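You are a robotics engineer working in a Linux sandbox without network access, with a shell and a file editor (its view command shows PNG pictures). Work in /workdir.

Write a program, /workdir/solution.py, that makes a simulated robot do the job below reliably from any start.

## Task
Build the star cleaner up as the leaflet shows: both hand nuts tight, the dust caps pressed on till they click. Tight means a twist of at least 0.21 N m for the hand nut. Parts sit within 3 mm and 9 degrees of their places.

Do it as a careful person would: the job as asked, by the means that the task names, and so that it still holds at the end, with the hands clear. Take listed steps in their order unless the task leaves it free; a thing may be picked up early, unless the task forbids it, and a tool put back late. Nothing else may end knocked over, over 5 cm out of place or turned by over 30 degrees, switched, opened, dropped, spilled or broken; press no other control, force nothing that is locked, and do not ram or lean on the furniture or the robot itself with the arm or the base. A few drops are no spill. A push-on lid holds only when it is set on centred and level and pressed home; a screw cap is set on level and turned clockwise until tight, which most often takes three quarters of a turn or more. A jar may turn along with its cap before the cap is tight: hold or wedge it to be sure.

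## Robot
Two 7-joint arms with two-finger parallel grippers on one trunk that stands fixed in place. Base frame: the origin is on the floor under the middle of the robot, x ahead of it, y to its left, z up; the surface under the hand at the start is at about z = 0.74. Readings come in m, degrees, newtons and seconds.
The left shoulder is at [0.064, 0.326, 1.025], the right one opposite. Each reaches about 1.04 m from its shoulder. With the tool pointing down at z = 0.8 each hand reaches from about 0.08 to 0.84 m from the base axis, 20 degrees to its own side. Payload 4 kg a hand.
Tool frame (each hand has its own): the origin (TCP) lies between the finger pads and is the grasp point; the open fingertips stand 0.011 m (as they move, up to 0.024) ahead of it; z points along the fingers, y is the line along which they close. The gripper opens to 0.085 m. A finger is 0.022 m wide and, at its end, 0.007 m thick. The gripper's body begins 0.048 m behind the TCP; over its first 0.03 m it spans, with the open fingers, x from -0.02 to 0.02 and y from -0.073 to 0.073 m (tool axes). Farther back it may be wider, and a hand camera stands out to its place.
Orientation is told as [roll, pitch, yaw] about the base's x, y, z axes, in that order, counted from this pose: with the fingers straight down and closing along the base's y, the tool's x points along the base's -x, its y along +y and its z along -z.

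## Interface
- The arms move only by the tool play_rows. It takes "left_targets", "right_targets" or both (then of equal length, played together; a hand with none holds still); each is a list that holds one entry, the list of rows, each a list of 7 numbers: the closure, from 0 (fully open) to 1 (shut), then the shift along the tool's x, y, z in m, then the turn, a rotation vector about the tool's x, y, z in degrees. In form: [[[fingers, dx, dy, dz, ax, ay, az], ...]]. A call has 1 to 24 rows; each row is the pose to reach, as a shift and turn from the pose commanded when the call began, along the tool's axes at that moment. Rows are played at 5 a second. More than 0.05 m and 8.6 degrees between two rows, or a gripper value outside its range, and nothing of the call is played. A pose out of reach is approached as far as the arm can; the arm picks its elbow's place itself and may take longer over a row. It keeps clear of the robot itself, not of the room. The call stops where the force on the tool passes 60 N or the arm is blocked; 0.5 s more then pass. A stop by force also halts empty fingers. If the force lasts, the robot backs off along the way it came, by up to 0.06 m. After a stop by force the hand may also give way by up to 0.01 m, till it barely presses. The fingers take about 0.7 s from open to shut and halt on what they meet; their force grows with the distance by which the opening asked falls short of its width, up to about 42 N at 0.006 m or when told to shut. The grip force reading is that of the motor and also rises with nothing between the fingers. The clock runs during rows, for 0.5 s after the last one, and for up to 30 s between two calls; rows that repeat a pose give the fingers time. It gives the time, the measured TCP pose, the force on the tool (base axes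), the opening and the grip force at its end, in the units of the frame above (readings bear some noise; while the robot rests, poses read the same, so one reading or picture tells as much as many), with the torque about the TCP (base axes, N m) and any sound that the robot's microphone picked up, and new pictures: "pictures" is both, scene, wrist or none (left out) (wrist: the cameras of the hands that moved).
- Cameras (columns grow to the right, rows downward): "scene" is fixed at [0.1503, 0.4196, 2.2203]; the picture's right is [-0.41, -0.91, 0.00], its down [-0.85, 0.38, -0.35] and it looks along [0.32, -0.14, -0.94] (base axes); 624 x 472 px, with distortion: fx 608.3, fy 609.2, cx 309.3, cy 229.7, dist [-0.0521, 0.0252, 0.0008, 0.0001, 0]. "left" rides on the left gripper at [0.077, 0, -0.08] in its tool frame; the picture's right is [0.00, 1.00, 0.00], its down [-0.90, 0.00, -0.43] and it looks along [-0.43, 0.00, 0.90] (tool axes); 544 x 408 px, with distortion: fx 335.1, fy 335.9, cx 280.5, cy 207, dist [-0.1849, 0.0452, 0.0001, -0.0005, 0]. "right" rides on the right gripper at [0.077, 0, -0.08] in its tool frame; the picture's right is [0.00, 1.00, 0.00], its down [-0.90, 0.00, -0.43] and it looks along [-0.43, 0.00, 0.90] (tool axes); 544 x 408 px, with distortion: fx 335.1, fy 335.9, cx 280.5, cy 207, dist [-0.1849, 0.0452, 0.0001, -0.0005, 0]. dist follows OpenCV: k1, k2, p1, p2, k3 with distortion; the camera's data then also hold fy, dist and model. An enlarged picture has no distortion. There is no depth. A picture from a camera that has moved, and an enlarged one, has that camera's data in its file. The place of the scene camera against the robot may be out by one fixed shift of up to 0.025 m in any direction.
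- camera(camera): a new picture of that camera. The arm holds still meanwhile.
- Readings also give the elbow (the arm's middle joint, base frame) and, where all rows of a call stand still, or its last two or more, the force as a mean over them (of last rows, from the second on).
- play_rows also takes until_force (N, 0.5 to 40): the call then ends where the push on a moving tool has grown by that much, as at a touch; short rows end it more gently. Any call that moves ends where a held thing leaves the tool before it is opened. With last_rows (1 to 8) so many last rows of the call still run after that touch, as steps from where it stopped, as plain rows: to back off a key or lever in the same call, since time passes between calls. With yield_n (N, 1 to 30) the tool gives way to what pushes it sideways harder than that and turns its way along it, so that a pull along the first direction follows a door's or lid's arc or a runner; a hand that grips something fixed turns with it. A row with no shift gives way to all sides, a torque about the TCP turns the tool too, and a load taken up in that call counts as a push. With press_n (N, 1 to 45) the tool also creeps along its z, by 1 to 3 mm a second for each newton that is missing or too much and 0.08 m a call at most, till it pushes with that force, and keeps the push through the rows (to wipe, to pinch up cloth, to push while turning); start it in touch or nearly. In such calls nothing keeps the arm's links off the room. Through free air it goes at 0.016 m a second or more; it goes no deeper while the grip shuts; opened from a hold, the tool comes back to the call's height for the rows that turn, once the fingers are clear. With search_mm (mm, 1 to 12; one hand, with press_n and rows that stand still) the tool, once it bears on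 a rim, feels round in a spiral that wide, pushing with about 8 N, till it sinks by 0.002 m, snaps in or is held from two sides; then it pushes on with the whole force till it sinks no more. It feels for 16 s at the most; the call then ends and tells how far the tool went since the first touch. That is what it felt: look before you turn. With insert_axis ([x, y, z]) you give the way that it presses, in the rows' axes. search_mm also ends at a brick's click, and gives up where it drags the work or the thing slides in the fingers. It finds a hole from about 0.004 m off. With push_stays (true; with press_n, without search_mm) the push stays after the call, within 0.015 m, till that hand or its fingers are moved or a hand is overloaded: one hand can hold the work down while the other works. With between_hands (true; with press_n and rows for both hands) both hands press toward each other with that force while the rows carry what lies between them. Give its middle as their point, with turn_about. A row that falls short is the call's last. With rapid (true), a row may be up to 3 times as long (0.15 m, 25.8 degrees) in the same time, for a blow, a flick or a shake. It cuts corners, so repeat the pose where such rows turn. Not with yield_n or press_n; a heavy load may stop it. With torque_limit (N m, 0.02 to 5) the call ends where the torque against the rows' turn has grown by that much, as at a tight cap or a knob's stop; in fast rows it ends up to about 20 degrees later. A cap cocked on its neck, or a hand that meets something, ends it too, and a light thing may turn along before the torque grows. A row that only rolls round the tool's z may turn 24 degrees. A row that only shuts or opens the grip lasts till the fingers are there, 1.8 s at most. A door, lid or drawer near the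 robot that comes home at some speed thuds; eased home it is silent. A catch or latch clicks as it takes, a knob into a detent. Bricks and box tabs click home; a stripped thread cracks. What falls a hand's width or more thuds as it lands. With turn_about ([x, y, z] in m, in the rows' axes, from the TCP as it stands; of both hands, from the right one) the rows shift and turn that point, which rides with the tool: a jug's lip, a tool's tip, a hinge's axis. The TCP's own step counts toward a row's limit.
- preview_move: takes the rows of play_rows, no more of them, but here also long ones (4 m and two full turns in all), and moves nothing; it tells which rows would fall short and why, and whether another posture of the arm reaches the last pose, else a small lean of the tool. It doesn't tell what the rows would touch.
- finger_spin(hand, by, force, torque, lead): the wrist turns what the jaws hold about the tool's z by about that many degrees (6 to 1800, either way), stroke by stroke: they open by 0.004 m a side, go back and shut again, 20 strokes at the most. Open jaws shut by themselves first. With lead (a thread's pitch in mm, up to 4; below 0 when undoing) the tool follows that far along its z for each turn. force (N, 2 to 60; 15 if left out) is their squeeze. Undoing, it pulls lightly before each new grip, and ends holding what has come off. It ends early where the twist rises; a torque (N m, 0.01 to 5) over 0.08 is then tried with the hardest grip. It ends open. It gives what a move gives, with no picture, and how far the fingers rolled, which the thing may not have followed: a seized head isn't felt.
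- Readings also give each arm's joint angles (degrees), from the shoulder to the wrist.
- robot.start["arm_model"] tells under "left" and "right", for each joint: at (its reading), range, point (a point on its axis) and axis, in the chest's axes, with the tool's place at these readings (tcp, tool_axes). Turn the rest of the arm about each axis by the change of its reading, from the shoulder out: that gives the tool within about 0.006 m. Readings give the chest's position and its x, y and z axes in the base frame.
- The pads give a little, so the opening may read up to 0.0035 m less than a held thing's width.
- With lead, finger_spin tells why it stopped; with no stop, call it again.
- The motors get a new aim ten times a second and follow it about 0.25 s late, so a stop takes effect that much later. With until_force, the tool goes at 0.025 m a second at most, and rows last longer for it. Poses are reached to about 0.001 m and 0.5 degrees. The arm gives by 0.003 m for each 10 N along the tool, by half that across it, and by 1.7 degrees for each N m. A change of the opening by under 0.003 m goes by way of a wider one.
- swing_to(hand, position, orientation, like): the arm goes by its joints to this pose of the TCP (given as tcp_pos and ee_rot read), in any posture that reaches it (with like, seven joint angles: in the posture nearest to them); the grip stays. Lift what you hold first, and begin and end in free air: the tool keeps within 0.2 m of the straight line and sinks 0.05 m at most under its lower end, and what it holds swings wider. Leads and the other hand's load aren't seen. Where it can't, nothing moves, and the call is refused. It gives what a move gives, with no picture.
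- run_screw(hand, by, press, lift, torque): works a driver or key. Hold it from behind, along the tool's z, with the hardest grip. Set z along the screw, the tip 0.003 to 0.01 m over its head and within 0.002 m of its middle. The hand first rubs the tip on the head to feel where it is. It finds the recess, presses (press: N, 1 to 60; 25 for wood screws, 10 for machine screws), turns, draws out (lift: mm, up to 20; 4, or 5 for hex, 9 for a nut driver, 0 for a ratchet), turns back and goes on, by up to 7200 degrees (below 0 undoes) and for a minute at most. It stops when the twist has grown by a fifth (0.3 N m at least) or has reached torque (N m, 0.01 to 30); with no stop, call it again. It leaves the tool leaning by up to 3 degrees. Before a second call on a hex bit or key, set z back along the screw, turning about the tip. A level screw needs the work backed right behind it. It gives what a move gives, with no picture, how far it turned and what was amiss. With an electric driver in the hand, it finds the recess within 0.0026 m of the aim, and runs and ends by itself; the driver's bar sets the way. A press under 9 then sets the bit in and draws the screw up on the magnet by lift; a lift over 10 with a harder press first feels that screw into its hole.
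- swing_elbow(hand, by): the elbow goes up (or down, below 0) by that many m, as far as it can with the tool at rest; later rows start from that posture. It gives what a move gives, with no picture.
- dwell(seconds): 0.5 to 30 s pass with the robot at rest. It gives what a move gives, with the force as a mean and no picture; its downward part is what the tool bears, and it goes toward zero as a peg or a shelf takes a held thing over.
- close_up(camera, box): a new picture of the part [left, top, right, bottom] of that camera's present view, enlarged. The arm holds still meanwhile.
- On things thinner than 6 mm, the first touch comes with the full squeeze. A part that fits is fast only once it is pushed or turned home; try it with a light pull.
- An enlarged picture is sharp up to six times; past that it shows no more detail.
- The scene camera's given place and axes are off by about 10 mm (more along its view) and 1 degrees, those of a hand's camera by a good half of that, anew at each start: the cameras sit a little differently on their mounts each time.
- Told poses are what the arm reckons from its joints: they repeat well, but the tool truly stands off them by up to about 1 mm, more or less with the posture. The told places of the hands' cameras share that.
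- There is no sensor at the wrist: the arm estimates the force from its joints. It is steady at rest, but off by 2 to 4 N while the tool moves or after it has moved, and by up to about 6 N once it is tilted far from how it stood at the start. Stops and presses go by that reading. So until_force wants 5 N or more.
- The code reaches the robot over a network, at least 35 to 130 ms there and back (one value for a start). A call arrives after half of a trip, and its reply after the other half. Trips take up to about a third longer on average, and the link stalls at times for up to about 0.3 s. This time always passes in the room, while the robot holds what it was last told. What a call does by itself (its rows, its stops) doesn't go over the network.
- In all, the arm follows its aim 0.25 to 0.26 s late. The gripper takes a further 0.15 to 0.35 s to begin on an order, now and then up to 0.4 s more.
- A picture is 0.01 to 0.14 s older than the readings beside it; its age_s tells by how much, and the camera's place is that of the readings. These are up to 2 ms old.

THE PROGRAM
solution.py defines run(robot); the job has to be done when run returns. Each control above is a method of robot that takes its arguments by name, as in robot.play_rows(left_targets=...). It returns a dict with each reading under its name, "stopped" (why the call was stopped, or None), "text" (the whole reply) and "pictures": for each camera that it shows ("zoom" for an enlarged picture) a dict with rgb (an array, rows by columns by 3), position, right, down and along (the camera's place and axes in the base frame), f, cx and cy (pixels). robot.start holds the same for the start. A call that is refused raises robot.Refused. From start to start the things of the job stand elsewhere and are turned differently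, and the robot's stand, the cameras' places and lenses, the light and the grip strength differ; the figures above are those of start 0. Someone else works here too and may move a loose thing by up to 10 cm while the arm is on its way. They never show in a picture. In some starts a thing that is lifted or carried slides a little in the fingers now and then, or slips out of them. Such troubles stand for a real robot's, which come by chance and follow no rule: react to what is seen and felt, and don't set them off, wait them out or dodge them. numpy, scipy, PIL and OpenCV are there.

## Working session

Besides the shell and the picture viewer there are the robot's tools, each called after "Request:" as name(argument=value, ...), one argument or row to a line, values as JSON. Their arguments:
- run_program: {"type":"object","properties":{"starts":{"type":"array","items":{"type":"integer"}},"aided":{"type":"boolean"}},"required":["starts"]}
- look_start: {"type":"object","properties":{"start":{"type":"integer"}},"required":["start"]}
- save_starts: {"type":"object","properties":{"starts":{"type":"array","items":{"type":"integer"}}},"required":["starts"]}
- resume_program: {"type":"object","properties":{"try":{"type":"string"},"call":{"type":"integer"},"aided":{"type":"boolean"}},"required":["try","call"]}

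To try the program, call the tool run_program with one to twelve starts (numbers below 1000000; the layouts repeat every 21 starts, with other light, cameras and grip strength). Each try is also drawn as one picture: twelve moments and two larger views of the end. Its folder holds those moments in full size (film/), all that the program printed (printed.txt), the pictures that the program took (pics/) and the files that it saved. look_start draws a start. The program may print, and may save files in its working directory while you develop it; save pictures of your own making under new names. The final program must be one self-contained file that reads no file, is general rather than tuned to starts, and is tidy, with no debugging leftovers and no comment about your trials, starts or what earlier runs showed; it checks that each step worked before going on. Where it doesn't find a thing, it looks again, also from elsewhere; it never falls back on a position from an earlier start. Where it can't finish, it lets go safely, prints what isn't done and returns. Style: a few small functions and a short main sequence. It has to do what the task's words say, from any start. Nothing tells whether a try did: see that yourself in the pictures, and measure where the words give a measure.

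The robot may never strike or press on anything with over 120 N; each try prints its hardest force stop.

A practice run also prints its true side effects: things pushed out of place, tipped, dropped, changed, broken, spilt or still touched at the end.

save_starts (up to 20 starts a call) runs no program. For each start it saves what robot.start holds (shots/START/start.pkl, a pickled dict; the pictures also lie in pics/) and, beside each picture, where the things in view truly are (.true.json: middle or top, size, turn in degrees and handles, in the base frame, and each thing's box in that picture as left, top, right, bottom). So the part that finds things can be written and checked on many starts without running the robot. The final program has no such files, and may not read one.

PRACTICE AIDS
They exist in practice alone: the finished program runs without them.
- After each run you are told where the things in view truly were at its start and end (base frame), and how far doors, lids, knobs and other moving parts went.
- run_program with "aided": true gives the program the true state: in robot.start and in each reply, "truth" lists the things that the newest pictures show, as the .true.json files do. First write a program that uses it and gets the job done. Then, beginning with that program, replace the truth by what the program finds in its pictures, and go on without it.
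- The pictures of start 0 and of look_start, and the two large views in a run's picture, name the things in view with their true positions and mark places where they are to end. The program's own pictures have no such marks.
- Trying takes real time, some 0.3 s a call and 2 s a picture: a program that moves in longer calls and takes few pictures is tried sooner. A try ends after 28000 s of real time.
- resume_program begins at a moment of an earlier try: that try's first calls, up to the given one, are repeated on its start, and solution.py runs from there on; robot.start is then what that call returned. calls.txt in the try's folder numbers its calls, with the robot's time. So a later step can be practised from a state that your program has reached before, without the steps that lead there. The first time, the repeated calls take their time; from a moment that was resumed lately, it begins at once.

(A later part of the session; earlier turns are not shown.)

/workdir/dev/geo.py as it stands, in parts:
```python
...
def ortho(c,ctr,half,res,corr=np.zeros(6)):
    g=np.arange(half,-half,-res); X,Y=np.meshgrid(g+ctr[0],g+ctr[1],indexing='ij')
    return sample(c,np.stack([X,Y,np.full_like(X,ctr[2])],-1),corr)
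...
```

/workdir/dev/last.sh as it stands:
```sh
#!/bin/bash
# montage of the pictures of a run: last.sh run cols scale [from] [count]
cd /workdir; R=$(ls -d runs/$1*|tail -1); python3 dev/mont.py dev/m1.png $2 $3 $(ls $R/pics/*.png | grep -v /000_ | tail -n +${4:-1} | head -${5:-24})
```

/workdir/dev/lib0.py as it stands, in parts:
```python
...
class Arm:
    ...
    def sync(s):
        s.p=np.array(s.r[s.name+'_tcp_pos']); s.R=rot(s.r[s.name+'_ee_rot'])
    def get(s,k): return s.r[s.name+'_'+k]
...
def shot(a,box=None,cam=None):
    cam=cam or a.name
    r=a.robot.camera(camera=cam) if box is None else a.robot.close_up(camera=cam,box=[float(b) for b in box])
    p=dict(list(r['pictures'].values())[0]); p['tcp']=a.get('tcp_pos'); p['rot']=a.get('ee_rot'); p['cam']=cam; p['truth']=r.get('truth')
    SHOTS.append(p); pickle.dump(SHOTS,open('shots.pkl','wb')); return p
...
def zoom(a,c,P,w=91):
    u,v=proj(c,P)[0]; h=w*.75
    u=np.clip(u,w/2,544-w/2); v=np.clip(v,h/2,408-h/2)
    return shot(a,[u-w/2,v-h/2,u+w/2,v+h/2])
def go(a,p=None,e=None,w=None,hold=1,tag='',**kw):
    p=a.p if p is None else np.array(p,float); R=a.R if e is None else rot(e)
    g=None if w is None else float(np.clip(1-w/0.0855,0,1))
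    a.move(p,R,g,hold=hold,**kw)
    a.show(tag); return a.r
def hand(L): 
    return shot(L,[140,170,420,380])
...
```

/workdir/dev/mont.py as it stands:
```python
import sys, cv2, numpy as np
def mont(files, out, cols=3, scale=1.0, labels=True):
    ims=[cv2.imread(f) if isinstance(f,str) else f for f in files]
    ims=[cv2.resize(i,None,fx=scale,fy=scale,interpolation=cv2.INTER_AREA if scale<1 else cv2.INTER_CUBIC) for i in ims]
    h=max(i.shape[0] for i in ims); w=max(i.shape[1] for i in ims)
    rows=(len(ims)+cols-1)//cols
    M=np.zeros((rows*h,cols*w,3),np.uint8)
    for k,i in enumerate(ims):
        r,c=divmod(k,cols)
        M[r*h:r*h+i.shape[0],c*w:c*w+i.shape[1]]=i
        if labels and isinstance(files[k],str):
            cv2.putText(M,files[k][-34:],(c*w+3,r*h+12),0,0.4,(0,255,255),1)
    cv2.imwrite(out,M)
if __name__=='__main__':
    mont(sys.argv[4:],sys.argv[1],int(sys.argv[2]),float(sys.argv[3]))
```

Request:
resume_program(
  try="010_start0",
  call=57,
  aided=true,
)

```text
start 0: the program ran to its end; ended at 318 s after 53 calls; force stops 0; side effects: star nut is still touched; picture: runs/011_start0/film.png
truly, at the start (base frame, m): orange star wheel middle [0.463, 0.073, 0.747], turned 159.0 degrees; spacer ring middle [0.635, -0.112, 0.747], turned 141.0 degrees; blue star wheel middle [0.704, -0.299, 0.747], turned 157.0 degrees; spacer ring middle [0.496, 0.249, 0.747], turned 98.0 degrees; orange star wheel middle [0.628, 0.305, 0.747], turned 17.0 degrees; spacer ring middle [0.412, 0.192, 0.747], turned 22.0 degrees; blue star wheel middle [0.741, -0.084, 0.747], turned 23.0 degrees; spacer ring middle [0.575, 0.024, 0.747], turned -41.0 degrees; orange star wheel middle [0.566, 0.496, 0.747], turned 8.0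 degrees; spacer ring middle [0.738, -0.189, 0.747], turned -17.0 degrees; blue star wheel middle [0.57, -0.341, 0.747], turned -158.0 degrees; spacer ring middle [0.527, -0.031, 0.747], turned 83.0 degrees; bridge bar middle [0.797, 0.485, 0.746], turned -89.0 degrees; hand nut middle [0.748, 0.024, 0.749], turned -96.0 degrees; dust cap middle [0.676, -0.192, 0.749], turned -104.0 degrees; hand nut middle [0.593, -0.216, 0.749], turned 67.0 degrees
truly, at the end (base frame, m): orange star wheel middle [0.463, 0.073, 0.747], turned 159.0 degrees; spacer ring middle [0.635, -0.112, 0.747], turned 141.0 degrees; spacer ring middle [0.496, 0.249, 0.747], turned 98.0 degrees; orange star wheel middle [0.628, 0.305, 0.747], turned 17.0 degrees; spacer ring middle [0.412, 0.192, 0.747], turned 22.0 degrees; blue star wheel middle [0.741, -0.084, 0.747], turned 23.0 degrees; spacer ring middle [0.575, 0.024, 0.747], turned -41.0 degrees; orange star wheel middle [0.566, 0.496, 0.747], turned 8.0 degrees; spacer ring middle [0.738, -0.189, 0.747], turned -17.0 degrees; blue star wheel middle [0.57, -0.341, 0.747], turned -158.0 degrees; spacer ring middle [0.527, -0.031, 0.747], turned 83.0 degrees; bridge bar middle [0.675, 0.081, 0.872], turned -90.0 degrees; hand nut middle [0.748, 0.024, 0.749], turned -96.0 degrees; dust cap middle [0.676, -0.192, 0.749], turned -104.0 degrees; hand nut middle [0.674, -0.02, 0.887], turned -63.0 degrees; leaflet middle [0.919, 0.105, 0.873], turned -91.0 degrees
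 cmd [ 0.6746 -0.0199  0.9052] is [0.6747, -0.0198, 0.9053] [0.0, 0.1, 113.3] F [1.3, -1.6, -0.5] T [0.14, 0.19, -0.04] open 0.0423 0.1 J [29.0, 62.7, 10.6, 28.0, -9.3, 89.8, -90.8] ['t: 269.0'] None
open cmd [ 0.6746 -0.0199  0.9052] is [0.6747, -0.0198, 0.9053] [0.0, 0.1, 113.3] F [1.1, -1.2, -0.4] T [0.08, 0.17, -0.04] open 0.0423 0.0 J [29.0, 62.7, 10.6, 28.0, -9.3, 89.8, -90.8] ['t: 270.7'] None
grip cmd [ 0.6746 -0.0199  0.9052] is [0.6743, -0.0199, 0.9054] [0.1, 0.1, 113.2] F [0.2, -1.4, -0.1] T [-0.13, 0.38, -0.05] open 0.0292 42.2 J [29.0, 62.6, 10.6, 28.0, -9.3, 89.8, -90.8] ['t: 272.9'] None
-2 [0.1, 0.1, 115.0] [-0.09, 0.2, -0.09] [0.2, -1.5, -0.1] 0.0292 -43.0 []
-2 [0.1, 0.1, 116.9] [-0.15, 0.33, -0.09] [0.9, -0.9, -1.6] 0.0292 -41.0 []
-2 [0.1, 0.1, 119.0] [-0.02, -0.19, -0.12] [0.9, -0.5, -1.1] 0.0292 -39.0 []
-4 [0.0, 0.0, 123.0] [-0.27, -0.05, -0.05] [0.6, 0.2, -0.7] 0.0292 -35.0 []
-4 [0.0, 0.0, 127.0] [0.02, -0.11, 0.04] [0.1, -0.5, -0.5] 0.0292 -31.0 []
-4 [0.0, 0.0, 131.1] [0.06, 0.32, -0.07] [2.2, -0.9, -0.8] 0.0292 -27.0 []
-4 [0.0, 0.0, 135.4] [-0.05, 0.14, -0.06] [1.4, -0.3, -0.5] 0.0292 -23.0 []
4 [0.0, 0.0, 131.1] [0.03, 0.14, -0.02] [1.4, -0.4, -0.8] 0.0292 -27.0 []
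4 [0.0, 0.0, 127.3] [0.0, -0.04, 0.15] [0.7, -0.3, -1.4] 0.0292 -31.0 []
4 [0.0, 0.0, 123.5] [0.05, 0.0, 0.05] [0.6, -0.1, -0.8] 0.0292 -35.0 []
4 [0.1, 0.0, 119.6] [0.08, 0.16, 0.0] [1.0, -1.9, 0.1] 0.0292 -38.0 []
2 [0.1, 0.0, 117.5] [0.32, 0.22, 0.05] [1.1, -1.9, 0.1] 0.0292 -40.0 []
2 [0.0, -0.1, 115.6] [-0.01, 0.29, 0.08] [0.6, -1.5, -0.7] 0.0292 -42.0 []
2 [0.0, -0.1, 113.6] [0.48, -0.22, 0.13] [-0.2, -2.2, -1.7] 0.0292 -44.0 []
2 [0.0, -0.1, 111.7] [0.15, -0.17, 0.21] [-0.8, -1.5, -0.2] 0.0292 -46.0 []
2 [0.0, -0.1, 109.6] [0.35, -0.34, 0.3] [-1.0, -2.9, 0.1] 0.0292 -48.0 []
2 [0.0, -0.1, 107.7] [0.2, 0.34, 0.26] [2.7, -1.0, -1.0] 0.0292 -49.0 []
2 [0.0, -0.1, 105.9] [0.42, -0.09, 0.16] [0.8, -2.3, -1.7] 0.0292 -51.0 []
2 [-0.1, -0.1, 103.9] [0.05, 0.25, 0.27] [-0.1, -1.1, -0.5] 0.0292 -53.0 []
2 [-0.1, -0.1, 101.8] [-0.26, 0.26, 0.53] [0.6, -0.5, -1.1] 0.0292 -55.0 []
2 [-0.1, -0.1, 99.9] [-0.23, 0.27, 0.39] [0.2, 0.0, 0.3] 0.0292 -56.0 []
2 [-0.1, -0.1, 97.9] [0.07, 0.47, 0.39] [2.4, 0.3, -1.3] 0.0292 -58.0 []
2 [-0.1, -0.1, 96.1] [0.18, 0.08, 0.31] [-0.2, -1.9, -1.5] 0.0297 -60.0 []
2 [-0.1, -0.1, 94.2] [0.12, -0.14, 0.43] [1.1, -2.0, -1.7] 0.0297 -61.0 []
2 [-0.1, -0.1, 92.2] [0.09, -0.11, 0.54] [0.6, -2.1, -0.7] 0.0297 -63.0 []
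```

```bash
cd /workdir; tail -1 runs/011*/calls.txt; cat dev/lib0.py > solution.py; cat >> solution.py <<'EOF'
def run(robot):
    L=Arm(robot,'left'); Rr=Arm(robot,'right'); Rr.grip=1
    def turn(d):
        Rr.r=robot.play_rows(right_targets=[[[1,0,0,0,0,0,d]]*2])
        T=[robot.dwell(seconds=0.5)['right_torque'][2] for k in range(3)]
        tr=[t for t in robot.camera(camera='right')['truth'] if t['name']=='hand nut' and t['centre'][2]>0.8]
        print(d,Rr.get('ee_rot'),Rr.get('torque')[2],T,Rr.get('opening'),tr[0]['yaw'] if tr else None,[l for l in Rr.r['text'].split('\n') if not l.startswith(('left','right','chest','t:'))])
    for d in [0]+[5]*12: turn(d)
    Rr.sync(); go(Rr,w=0.05,hold=3); go(Rr,Rr.p+[0,0,0.04])
    go(Rr,[0.676,-0.192,0.93],[0,0,180],w=0.04); go(Rr,[0.676,-0.192,0.83]); c=shot(Rr); zoom(Rr,c,[0.676,-0.192,0.75],100)
    go(Rr,[0.676,-0.192,0.769]); go(Rr,w=0,hold=3,tag='grip'); hand(Rr)
    go(Rr,[0.676,-0.192,0.93]); go(Rr,[0.676,-0.07,0.93]); go(Rr,[0.6745,0.0467,0.925],[0,8,90]); hand(Rr)
    go(Rr,[0.6745,0.0467,0.925],[0,3,90]); hand(Rr)
    for f in (6,10,15,20):
        go(Rr,[0.6745,0.0467,0.902],until_force=f,tag='press %d'%f); print([t for t in robot.camera(camera='right')['truth'] if t['name']=='dust cap'])
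    hand(Rr)
    go(Rr,w=0.04,hold=3); go(Rr,[0.6745,0.02,0.93],[0,8,90]); hand(Rr)
EOF
```

```text
110 317.9 s camera
```

Request:
resume_program(
  try="011_start0",
  call=110,
  aided=true,
)

```text
start 0: the program ran to its end; ended at 399 s after 92 calls; force stops 0; side effects: none; picture: runs/012_start0/film.png
truly, at the start (base frame, m): orange star wheel middle [0.463, 0.073, 0.747], turned 159.0 degrees; spacer ring middle [0.635, -0.112, 0.747], turned 141.0 degrees; blue star wheel middle [0.704, -0.299, 0.747], turned 157.0 degrees; spacer ring middle [0.496, 0.249, 0.747], turned 98.0 degrees; orange star wheel middle [0.628, 0.305, 0.747], turned 17.0 degrees; spacer ring middle [0.412, 0.192, 0.747], turned 22.0 degrees; blue star wheel middle [0.741, -0.084, 0.747], turned 23.0 degrees; spacer ring middle [0.575, 0.024, 0.747], turned -41.0 degrees; orange star wheel middle [0.566, 0.496, 0.747], turned 8.0 degrees; spacer ring middle [0.738, -0.189, 0.747], turned -17.0 degrees; blue star wheel middle [0.57, -0.341, 0.747], turned -158.0 degrees; spacer ring middle [0.527, -0.031, 0.747], turned 83.0 degrees; bridge bar middle [0.797, 0.485, 0.746], turned -89.0 degrees; hand nut middle [0.748, 0.024, 0.749], turned -96.0 degrees; dust cap middle [0.676, -0.192, 0.749], turned -104.0 degrees; hand nut middle [0.593, -0.216, 0.749], turned 67.0 degrees
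truly, at the end (base frame, m): orange star wheel middle [0.463, 0.073, 0.747], turned 159.0 degrees; spacer ring middle [0.635, -0.112, 0.747], turned 141.0 degrees; blue star wheel middle [0.704, -0.299, 0.747], turned 157.0 degrees; spacer ring middle [0.496, 0.249, 0.747], turned 98.0 degrees; orange star wheel middle [0.628, 0.305, 0.747], turned 17.0 degrees; spacer ring middle [0.412, 0.192, 0.747], turned 22.0 degrees; blue star wheel middle [0.741, -0.084, 0.747], turned 23.0 degrees; spacer ring middle [0.575, 0.024, 0.747], turned -41.0 degrees; orange star wheel middle [0.566, 0.496, 0.747], turned 8.0 degrees; blue star wheel middle [0.57, -0.341, 0.747], turned -158.0 degrees; spacer ring middle [0.527, -0.031, 0.747], turned 83.0 degrees; bridge bar middle [0.675, 0.081, 0.872], turned -90.0 degrees; hand nut middle [0.748, 0.024, 0.749], turned -96.0 degrees; dust cap middle [0.668, 0.022, 0.887], turned -169.0 degrees; hand nut middle [0.674, -0.02, 0.887], turned -75.0 degrees; leaflet middle [0.919, 0.105, 0.873], turned -91.0 degrees
 87.4, -24.0] ['t: 387.1'] None
 cmd [0.6743 0.0362 0.9252] is [0.6738, 0.0046, 0.926] [1.3, 5.2, 122.3] F [0.0, -0.8, -0.2] T [-0.02, 0.06, 0.01] open 0.0216 41.8 J [31.0, 72.3, 9.5, 2.4, -3.9, 106.4, -86.8] ['t: 389.6', 'right hand out of reach, approached as far as the arm can: row 8 (row 8: joint 4 at its end (1 is at the shoulder); short by 0.004 m and 2.0 degrees)'] None
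 cmd [0.6731 0.0383 0.9253] is [0.6688, 0.013, 0.9262] [0.9, 1.1, 114.3] F [1.3, -0.6, -0.3] T [-0.07, 0.05, -0.02] open 0.0216 42.0 J [29.9, 71.9, 8.7, 3.0, -7.6, 106.1, -94.9] ['t: 391.1'] None
press 6 cmd [0.6745 0.0467 0.902 ] is [0.6683, 0.0225, 0.9072] [0.5, 1.1, 114.3] F [1.8, -1.8, 2.9] T [0.12, 0.02, 0.05] open 0.0216 41.7 J [31.1, 70.2, 8.3, 10.6, -6.9, 99.9, -95.1] ['t: 392.9'] None
[{'name': 'dust cap', 'centre': [0.668, 0.021, 0.887], 'size': [0.022, 0.022, 0.018], 'yaw': -169.0, 'tilt': 1, 'foot_top_z': [0.878, 0.896]}]
press 10 cmd [0.6745 0.0467 0.902 ] is [0.6682, 0.0226, 0.9072] [0.5, 1.1, 114.3] F [1.6, -2.1, 4.5] T [0.12, 0.07, 0.0] open 0.0216 41.7 J [31.1, 70.2, 8.3, 10.6, -6.9, 99.9, -95.1] ['t: 393.9'] None
[{'name': 'dust cap', 'centre': [0.668, 0.021, 0.887], 'size': [0.022, 0.022, 0.018], 'yaw': -169.0, 'tilt': 1, 'foot_top_z': [0.878, 0.896]}]
press 15 cmd [0.6745 0.0467 0.902 ] is [0.6681, 0.0226, 0.9072] [0.5, 1.1, 114.3] F [1.8, -1.9, 4.3] T [0.12, 0.09, -0.01] open 0.0216 41.4 J [31.1, 70.2, 8.3, 10.6, -6.9, 99.9, -95.1] ['t: 394.9'] None
[{'name': 'dust cap', 'centre': [0.668, 0.021, 0.887], 'size': [0.022, 0.022, 0.018], 'yaw': -169.0, 'tilt': 1, 'foot_top_z': [0.878, 0.896]}]
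press 20 cmd [0.6745 0.0467 0.902 ] is [0.6681, 0.0227, 0.9072] [0.5, 1.1, 114.3] F [1.5, -1.8, 4.7] T [0.07, 0.09, 0.02] open 0.0216 41.6 J [31.1, 70.2, 8.3, 10.6, -6.9, 100.0, -95.1] ['t: 395.9'] None
[{'name': 'dust cap', 'centre': [0.668, 0.021, 0.887], 'size': [0.022, 0.022, 0.018], 'yaw': -169.0, 'tilt': 1, 'foot_top_z': [0.878, 0.896]}]
 cmd [0.6728 0.0408 0.9033] is [0.6679, 0.0229, 0.9072] [0.6, 1.1, 114.4] F [1.1, -0.9, -0.7] T [0.08, 0.14, 0.1] open 0.0396 0.0 J [31.2, 70.1, 8.3, 10.8, -6.9, 99.8, -95.1] ['t: 398.1'] None
 cmd [0.6734 0.018  0.9267] is [0.6702, 0.0119, 0.9167] [0.7, 3.9, 108.9] F [-0.3, -1.6, -1.9] T [0.26, 0.01, -0.01] open 0.0396 0.1 J [31.0, 73.0, 12.2, 2.2, -8.1, 106.2, -100.6] ['t: 399.4', 'right hand out of reach, approached as far as the arm can: row 2 (row 2: joint 4 at its end (1 is at the shoulder); short by 0.017 m and 6.0 degrees)'] None
```

```bash
cd /workdir; cat runs/012*/printed.txt | cut -c1-420 | sed 's/T \[[^]]*\]//' ; dev/last.sh 012 4 0.7 14
```

```text
0 [-0.1, -0.1, 92.0] 0.42 [0.28, 0.06, 0.22] 0.0297 -64.0 []
5 [-0.1, -0.2, 87.5] 0.55 [0.36, 0.26, 0.17] 0.0297 -68.0 []
5 [-0.1, -0.2, 82.8] 0.69 [0.55, 0.48, 0.68] 0.0299 -71.0 []
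5 [0.0, -0.1, 77.4] 0.74 [0.28, 0.14, 0.23] 0.0304 -72.0 []
5 [0.0, -0.2, 72.2] 0.58 [0.17, 0.03, 0.11] 0.0313 -72.0 []
5 [0.0, 0.3, 67.0] 0.44 [0.04, 0.01, -0.04] 0.0315 -72.0 []
5 [-0.1, -0.2, 61.9] 0.36 [0.26, 0.17, 0.19] 0.0315 -72.0 []
5 [0.0, -0.2, 56.7] 0.31 [0.11, -0.15, -0.27] 0.0313 -72.0 []
5 [0.0, -0.3, 51.4] 0.24 [-0.02, -0.17, -0.32] 0.0308 -72.0 []
5 [0.0, 0.2, 46.2] -0.03 [0.16, -0.18, -0.38] 0.0304 -72.0 []
5 [0.1, 0.1, 41.9] 0.38 [0.22, 0.13, 0.12] 0.0292 -72.0 []
5 [0.0, 0.1, 37.9] 0.93 [0.54, 0.43, 0.44] 0.0297 -73.0 []
5 [0.1, 0.1, 32.8] 0.9 [0.68, 0.42, 0.43] 0.0299 -75.0 []
 cmd [ 0.6744 -0.0199  0.9046] is [0.6744, -0.0199, 0.9046] [0.0, 0.1, 31.1] F [1.9, -0.8, -2.5]  open 0.0499 0.0 J [31.2, 62.9, 21.3, 28.3, -18.9, 90.5, -170.3] ['t: 373.6'] None
 cmd [ 0.6743 -0.02    0.9449] is [0.674, -0.0203, 0.9454] [0.0, 0.0, 31.0] F [0.2, 0.4, -1.0]  open 0.0499 0.1 J [29.9, 63.4, 21.2, 19.4, -19.1, 98.4, -171.8] ['t: 374.7'] None
 cmd [ 0.6756 -0.1919  0.93  ] is [0.6744, -0.1917, 0.9301] [0.2, -0.1, 179.7] F [1.1, 0.7, -1.7]  open 0.04 0.1 J [11.2, 49.9, -3.8, 50.6, 3.1, 79.7, -14.5] ['t: 379.2'] None
 cmd [ 0.6758 -0.192   0.8301] is [0.6752, -0.1922, 0.8303] [0.0, 0.1, 179.6] F [0.5, -1.0, -1.1]  open 0.04 0.0 J [11.0, 54.7, -3.5, 59.5, 3.2, 65.7, -14.8] ['t: 380.6'] None
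 cmd [ 0.676  -0.192   0.7689] is [0.6758, -0.192, 0.7686] [0.0, 0.1, 179.6] F [1.0, -0.3, -1.2]  open 0.04 0.0 J [11.1, 59.3, -3.2, 61.9, 3.3, 58.8, -14.9] ['t: 381.8'] None
grip cmd [ 0.6759 -0.192   0.769 ] is [0.6758, -0.192, 0.7694] [0.0, 0.2, 179.6] F [1.1, -0.4, -0.5]  open 0.0216 42.3 J [11.1, 59.2, -3.2, 61.9, 3.3, 58.8, -14.9] ['t: 383.8'] None
 cmd [ 0.676 -0.192  0.93 ] is [0.676, -0.1921, 0.93] [0.0, 0.1, 179.6] F [0.3, -1.8, -1.4]  open 0.0216 41.7 J [11.3, 50.0, -3.3, 50.5, 2.6, 79.5, -14.3] ['t: 385.6'] None
 cmd [ 0.6759 -0.0699  0.9299] is [0.6756, -0.0696, 0.9297] [0.0, 0.1, 179.6] F [1.3, -1.1, -0.3]  open 0.0216 42.1 J [22.1, 57.3, -2.5, 35.2, 2.1, 87.4, -24.0] ['t: 387.1'] None
 cmd [0.6743 0.0362 0.9252] is [0.6738, 0.0046, 0.926] [1.3, 5.2, 122.3] F [0.0, -0.8, -0.2]  open 0.0216 41.8 J [31.0, 72.3, 9.5, 2.4, -3.9, 106.4, -86.8] ['t: 389.6', 'right hand out of reach, approached as far as the arm can: row 8 (row 8: joint 4 at its end (1 is at the shoulder); short by 0.004 m and 2.0 degrees)'] None
 cmd [0.6731 0.0383 0.9253] is [0.6688, 0.013, 0.9262] [0.9, 1.1, 114.3] F [1.3, -0.6, -0.3]  open 0.0216 42.0 J [29.9, 71.9, 8.7, 3.0, -7.6, 106.1, -94.9] ['t: 391.1'] None
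press 6 cmd [0.6745 0.0467 0.902 ] is [0.6683, 0.0225, 0.9072] [0.5, 1.1, 114.3] F [1.8, -1.8, 2.9]  open 0.0216 41.7 J [31.1, 70.2, 8.3, 10.6, -6.9, 99.9, -95.1] ['t: 392.9'] None
[{'name': 'dust cap', 'centre': [0.668, 0.021, 0.887], 'size': [0.022, 0.022, 0.018], 'yaw': -169.0, 'tilt': 1, 'foot_top_z': [0.878, 0.896]}]
press 10 cmd [0.6745 0.0467 0.902 ] is [0.6682, 0.0226, 0.9072] [0.5, 1.1, 114.3] F [1.6, -2.1, 4.5]  open 0.0216 41.7 J [31.1, 70.2, 8.3, 10.6, -6.9, 99.9, -95.1] ['t: 393.9'] None
[{'name': 'dust cap', 'centre': [0.668, 0.021, 0.887], 'size': [0.022, 0.022, 0.018], 'yaw': -169.0, 'tilt': 1, 'foot_top_z': [0.878, 0.896]}]
press 15 cmd [0.6745 0.0467 0.902 ] is [0.6681, 0.0226, 0.9072] [0.5, 1.1, 114.3] F [1.8, -1.9, 4.3]  open 0.0216 41.4 J [31.1, 70.2, 8.3, 10.6, -6.9, 99.9, -95.1] ['t: 394.9'] None
[{'name': 'dust cap', 'centre': [0.668, 0.021, 0.887], 'size': [0.022, 0.022, 0.018], 'yaw': -169.0, 'tilt': 1, 'foot_top_z': [0.878, 0.896]}]
press 20 cmd [0.6745 0.0467 0.902 ] is [0.6681, 0.0227, 0.9072] [0.5, 1.1, 114.3] F [1.5, -1.8, 4.7]  open 0.0216 41.6 J [31.1, 70.2, 8.3, 10.6, -6.9, 100.0, -95.1] ['t: 395.9'] None
[{'name': 'dust cap', 'centre': [0.668, 0.021, 0.887], 'size': [0.022, 0.022, 0.018], 'yaw': -169.0, 'tilt': 1, 'foot_top_z': [0.878, 0.896]}]
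 cmd [0.6728 0.0408 0.9033] is [0.6679, 0.0229, 0.9072] [0.6, 1.1, 114.4] F [1.1, -0.9, -0.7]  open 0.0396 0.0 J [31.2, 70.1, 8.3, 10.8, -6.9, 99.8, -95.1] ['t: 398.1'] None
 cmd [0.6734 0.018  0.9267] is [0.6702, 0.0119, 0.9167] [0.7, 3.9, 108.9] F [-0.3, -1.6, -1.9]  open 0.0396 0.1 J [31.0, 73.0, 12.2, 2.2, -8.1, 106.2, -100.6] ['t: 399.4', 'right hand out of reach, approached as far as the arm can: row 2 (row 2: joint 4 at its end (1 is at the shoulder); short by 0.017 m and 6.0 degrees)'] None
```

```bash
cd /workdir; cat > dev/t2.py <<'EOF'
from geo import *
import json
for s in range(11):
    d=pickle.load(open(f'shots/{s}/start.pkl','rb')); c=d['pictures']['scene']
    T=[t for k in ('scene','left','right') for t in json.load(open(f'shots/{s}/pics/000_{k}.true.json'))['things']]
    def blobs(z,f):
        o=ortho(c,[0.6,0,z],0.8,0.002); m=f(o[...,0],o[...,1],o[...,2]).astype('u1')
        n,l,st,ce=cv2.connectedComponentsWithStats(m); return [(np.array([1.4-ce[i,1]*.002,0.8-ce[i,0]*.002]),st[i]) for i in range(1,n) if st[i,4]>300]
    off=[]
    for p,st in blobs(0.749,lambda r,g,b:(b>1.35*r)|(r>1.45*g)):
        e=[p-t['centre'][:2] for t in T if 'wheel' in t['name']]; e=min(e,key=np.linalg.norm)
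        if np.linalg.norm(e)<0.07 and st[4]>600: off.append(e)
    off=np.median(off,0)
    for p,st in blobs(0.78,lambda r,g,b:(g>1.3*r)&(g>1.08*b)):
        if 0.55<p[0]<0.8 and abs(p[1])<0.4: print(s,off,'far edge-0.05',1.4-st[1]*.002-off[0]-0.05,p-off,st[2:4]*2,[ (t['centre'],t['size'],t['yaw'],t['tilt']) for t in T if t['name']=='leaflet'][:1])
EOF
python3 dev/t2.py; grep -o "{'name': 'leaflet[^}]*}" -r runs/*/printed.txt | head -2; python3 -c "
import pickle
for r in ('007','009','012'):
  for s in pickle.load(open(f'runs/{r}_start0/shots.pkl','rb')):
    for t in s['truth'] or []:
        if t['name'] not in ('orange star wheel','spacer ring','blue star wheel','bridge bar','hand nut','dust cap'): print(t)
" | sort | uniq
```

```text
0 [-0.0368  0.0008] far edge-0.05 0.6767973072497123 [0.6674 0.0409] [184 110] []
1 [-0.0099  0.0094] far edge-0.05 0.6758870967741935 [ 0.6735 -0.0183] [244 104] []
2 [ 0.0084 -0.0327] far edge-0.05 0.6715505376344085 [ 0.6725 -0.0112] [228  98] []
3 [-0.0072  0.0328] far edge-0.05 0.6712216560509554 [ 0.6671 -0.0662] [234 106] []
4 [ 0.0025 -0.0223] far edge-0.05 0.6675467533153108 [0.6603 0.0633] [246 112] []
5 [ 0.0053 -0.0141] far edge-0.05 0.674728813559322 [0.67   0.2798] [236 108] []
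6 [ 0.0177 -0.0046] far edge-0.05 0.6702723311546841 [ 0.6685 -0.0754] [146 102] []
7 [-0.0055  0.0002] far edge-0.05 0.6795288220551378 [ 0.6734 -0.0826] [226 112] []
8 [0.0002 0.0033] far edge-0.05 0.6717915883844219 [ 0.6687 -0.0168] [234 104] []
9 [ 0.0424 -0.011 ] far edge-0.05 0.6716224867398544 [ 0.6678 -0.0779] [246 104] []
10 [0.0006 0.0139] far edge-0.05 0.6734294790343074 [ 0.6677 -0.073 ] [234 108] []
{'name': 'leaflet', 'centre': [0.919, 0.105, 0.873], 'size': [0.42, 0.193, 0.265], 'yaw': -91.0, 'tilt': 0, 'foot_top_z': [0.74, 1.005]}
```

```bash
cd /workdir; ls; ls dev runs shots; cat dev/lib0.py; cat dev/geo.py
```

```text
dev
pics
runs
shots
solution.py
start0
dev:
corr004.npy
geo.py
kin.py
last.sh
lib0.py
m1.png
m2.png
m3.png
mont.py
o0.png
o1.png
o10.png
o2.png
o3.png
o4.png
o5.png
o6.png
o7.png
o8.png
o9.png
summ.py
t1.py
t2.py
tri.py

runs:
002_start0
003_start0
004_start0
005_start0
006_start0
007_start0
008_start0
009_start0
010_start0
011_start0
012_start0

shots:
0
1
10
2
3
4
5
6
7
8
9
import numpy as np, cv2, pickle, time
from scipy.spatial.transform import Rotation as Rot
R0=np.diag([-1.,1.,-1.])
def rot(rpy): return Rot.from_euler('xyz',rpy,degrees=True).as_matrix()@R0
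def rpy(R): return Rot.from_matrix(R@R0).as_euler('xyz',degrees=True)
class Arm:
    def __init__(s,robot,name):
        s.robot=robot; s.name=name; s.r=robot.start; s.grip=0.
        s.sync()
    def sync(s):
        s.p=np.array(s.r[s.name+'_tcp_pos']); s.R=rot(s.r[s.name+'_ee_rot'])
    def get(s,k): return s.r[s.name+'_'+k]
    def rows(s,p,R,grip,step=0.04,ang=8.,hold=0):
        d=s.R.T@(np.array(p)-s.p); w=Rot.from_matrix(s.R.T@R).as_rotvec(degrees=True)
        n=max(1,int(np.ceil(max(np.linalg.norm(d)/step,np.linalg.norm(w)/ang))))
        return [[grip,*(d*k/n),*(w*k/n)] for k in list(range(1,n+1))+[n]*hold]
    def move(s,p=None,R=None,grip=None,step=0.04,ang=8.,hold=0,**kw):
        p=s.p if p is None else np.array(p,float); R=s.R if R is None else R
        if grip is not None: s.grip=grip
        while True:
            rows=s.rows(p,R,s.grip,step,ang,hold)
            part=[[float(v) for v in r] for r in rows[:24]]
            s.r=s.robot.play_rows(**{s.name+'_targets':[part]},**kw)
            s.p=s.p+s.R@np.array(part[-1][1:4]); s.R=s.R@Rot.from_rotvec(part[-1][4:],degrees=True).as_matrix()
            if s.r['stopped']:
                s.sync(); s.n=1; return s.r
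            if not kw:
                s.n=min(getattr(s,'n',1)+1,4); s.p=s.p+(np.array(s.get('tcp_pos'))-s.p)/s.n
                s.R=Rot.from_rotvec(Rot.from_matrix(rot(s.get('ee_rot'))@s.R.T).as_rotvec()/s.n).as_matrix()@s.R
            elif 'press_n' in kw or 'yield_n' in kw: s.sync(); s.n=1
            if len(rows)<=24: return s.r
    def show(s,tag=''):
        t=[l for l in s.r['text'].split('\n') if not l.startswith(('left_','right_','chest')) and 'joints allow' not in l]
        print(tag,'cmd',np.round(s.p,4),'is',s.get('tcp_pos'),s.get('ee_rot'),'F',s.get('contact_force'),'T',s.get('torque'),'open',s.get('opening'),s.get('grasp_force'),'J',s.get('joint angles'),t,s.r['stopped'])
def swing(a,p,e):
    sh=np.array([0.06,0.33 if a.name=='left' else -0.33]); az=np.degrees(np.arctan2(p[1]-sh[1],p[0]-sh[0]))
    j7=(180+az-e[2]+180)%360-180
    like=[-az,30,0,70,0,80,j7] if a.name=='left' else [az,30,0,70,0,80,-j7]
    try:
        a.r=a.robot.swing_to(hand=a.name,position=[float(v) for v in p],orientation=[float(v) for v in e],like=[float(v) for v in like])
    except a.robot.Refused as ex:
        print('refused',p,e,ex); return False
    a.sync(); a.show('swing'); return True
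SHOTS=[]
def shot(a,box=None,cam=None):
    cam=cam or a.name
    r=a.robot.camera(camera=cam) if box is None else a.robot.close_up(camera=cam,box=[float(b) for b in box])
    p=dict(list(r['pictures'].values())[0]); p['tcp']=a.get('tcp_pos'); p['rot']=a.get('ee_rot'); p['cam']=cam; p['truth']=r.get('truth')
    SHOTS.append(p); pickle.dump(SHOTS,open('shots.pkl','wb')); return p
def proj(c,P):
    K=np.array([[c['f'],0,c['cx']],[0,c.get('fy',c['f']),c['cy']],[0,0,1]]); Rc=np.array([c['right'],c['down'],c['along']])
    return cv2.projectPoints((np.array(P,float).reshape(-1,3)-c['position'])@Rc.T,np.zeros(3),np.zeros(3),K,np.array(c.get('dist',[0]*5),float))[0].reshape(-1,2)
def zoom(a,c,P,w=91):
    u,v=proj(c,P)[0]; h=w*.75
    u=np.clip(u,w/2,544-w/2); v=np.clip(v,h/2,408-h/2)
    return shot(a,[u-w/2,v-h/2,u+w/2,v+h/2])
def go(a,p=None,e=None,w=None,hold=1,tag='',**kw):
    p=a.p if p is None else np.array(p,float); R=a.R if e is None else rot(e)
    g=None if w is None else float(np.clip(1-w/0.0855,0,1))
    a.move(p,R,g,hold=hold,**kw)
    a.show(tag); return a.r
def hand(L): 
    return shot(L,[140,170,420,380])
def truth(a,name):
    return [t for t in a.robot.camera(camera='scene')['truth'] if t['name']==name]
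import numpy as np, cv2, pickle
from scipy.spatial.transform import Rotation as Rot
from scipy.optimize import least_squares
from scipy.ndimage import map_coordinates, gaussian_filter1d
np.set_printoptions(precision=4,suppress=True,linewidth=160)
def pose(c,corr):
    A=np.array([c['right'],c['down'],c['along']]); U,_,V=np.linalg.svd(A); A=U@V
    return np.array(c['position'])+A.T@corr[:3], Rot.from_rotvec(corr[3:6]).as_matrix().T@A
def proj(c,P,corr=np.zeros(6)):
    p,A=pose(c,corr); Q=(np.asarray(P,float)-p)@A.T
    x,y=Q[...,0]/Q[...,2],Q[...,1]/Q[...,2]
    k1,k2,p1,p2,k3=c.get('dist',[0]*5); r=x*x+y*y; g=1+r*(k1+r*(k2+r*k3))
    return np.stack([c['cx']-0.5+c['f']*(x*g+2*p1*x*y+p2*(r+2*x*x)),c['cy']-0.5+c.get('fy',c['f'])*(y*g+p1*(r+2*y*y)+2*p2*x*y)],-1)
def sample(c,P,corr=np.zeros(6)):
    uv=proj(c,P,corr).astype('f4')
    return cv2.remap(c['rgb'].astype('f4'),uv[...,0],uv[...,1],cv2.INTER_CUBIC)
def ortho(c,ctr,half,res,corr=np.zeros(6)):
    g=np.arange(half,-half,-res); X,Y=np.meshgrid(g+ctr[0],g+ctr[1],indexing='ij')
    return sample(c,np.stack([X,Y,np.full_like(X,ctr[2])],-1),corr)
def ringfit(c,ctr,corr,ro=0.015,ri=0.0085):
    ctr=np.array(ctr,float)
    o=ortho(c,ctr,0.03,0.0005,corr).mean(-1); g=np.arange(0.03,-0.03,-0.0005)
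    t=np.arange(-36,37)*0.0005; r=np.hypot(*np.meshgrid(t,t)); T=((r<ro)&(r>ri)).astype('f4')
    m=cv2.matchTemplate(o,T,cv2.TM_CCOEFF_NORMED); i,j=np.unravel_index(m.argmax(),m.shape)
    ctr[:2]+=g[i+36],g[j+36]; sc=m.max()
    a=np.linspace(0,2*np.pi,48,endpoint=False); n=np.stack([np.cos(a),np.sin(a),0*a],-1); s=np.arange(-0.002,0.00201,0.00005)
    for it in range(2):
        A=[];b=[]
        for k,(rr,sg) in enumerate(((ro,-1),(ri,1))):
            pr=sample(c,ctr+n[:,None]*(rr+s)[None,:,None],corr).mean(-1); d=sg*gaussian_filter1d(pr,4,order=1,axis=1)
            e=s[d.argmax(1)]; A.append(np.c_[n[:,:2],np.full(48,k==0),np.full(48,k==1)]); b.append(e)
        A=np.vstack(A);b=np.hstack(b); x=least_squares(lambda x:(A@x-b)*1e3,np.zeros(4),loss='soft_l1',f_scale=0.1,x_scale=1e-3).x
        ctr[:2]+=x[:2]
    return ctr,sc,x[2]+ro,x[3]+ri,np.median(np.abs(A@x-b))
if __name__=='__main__':
    S=pickle.load(open('runs/004_start0/shots.pkl','rb'))
    rings=np.array([(0.635, -0.112), (0.496, 0.249), (0.412, 0.192), (0.575, 0.024), (0.738, -0.189), (0.527, -0.031)]); rings=np.c_[rings,np.full(6,0.754)]
    corr=np.zeros(6)
    for it in range(2):
        obs=[]
        for i,c in enumerate(S):
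            if c['cam']!='left': continue
            for j,r in enumerate(rings):
                uv=proj(c,r+np.array([[.02,0,0],[-.02,0,0],[0,.02,0],[0,-.02,0]]),corr)
                if (uv>0).all() and (uv<[544,408]).all() and (r-c['position'])@c['along']>0.75*np.linalg.norm(r-c['position']):
                    ctr,sc,ro,ri,res=ringfit(c,r,corr)
                    if sc>0.6 and res<2e-4:
                        obs.append((i,j,proj(c,ctr,corr)))
                        if it: print(i,j,'zoom' if 'dist' not in c else '    ',(ctr-r)*1e3,round(sc,2),np.array([ro,ri,res])*1e3)
        def f(x): 
            P=np.c_[x[6:18].reshape(6,2),np.full(6,0.754)]
            return np.hstack([(proj(S[i],P[j],x[:6])-uv)*335/S[i]['f'] for i,j,uv in obs]+[(x[6:18]-rings[:,:2].ravel())*1])
        r=least_squares(f,np.r_[corr,rings[:,:2].ravel(),0.754],loss='soft_l1',f_scale=0.5,x_scale=1e-3); corr=r.x[:6]
        print('corr mm',corr[:3]*1e3,'deg',np.degrees(corr[3:]),'z',r.x[18],'rms',r.fun.std()); print((r.x[6:18].reshape(6,2)-rings[:,:2]).T*1e3)
        rings[:,:2]=r.x[6:18].reshape(6,2)
        if it:
            for (i,j,uv),e in zip(obs,r.fun[:-12].reshape(-1,2)): print(i,j,e,end=' | ')
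    np.save('dev/corr004.npy',corr)
```

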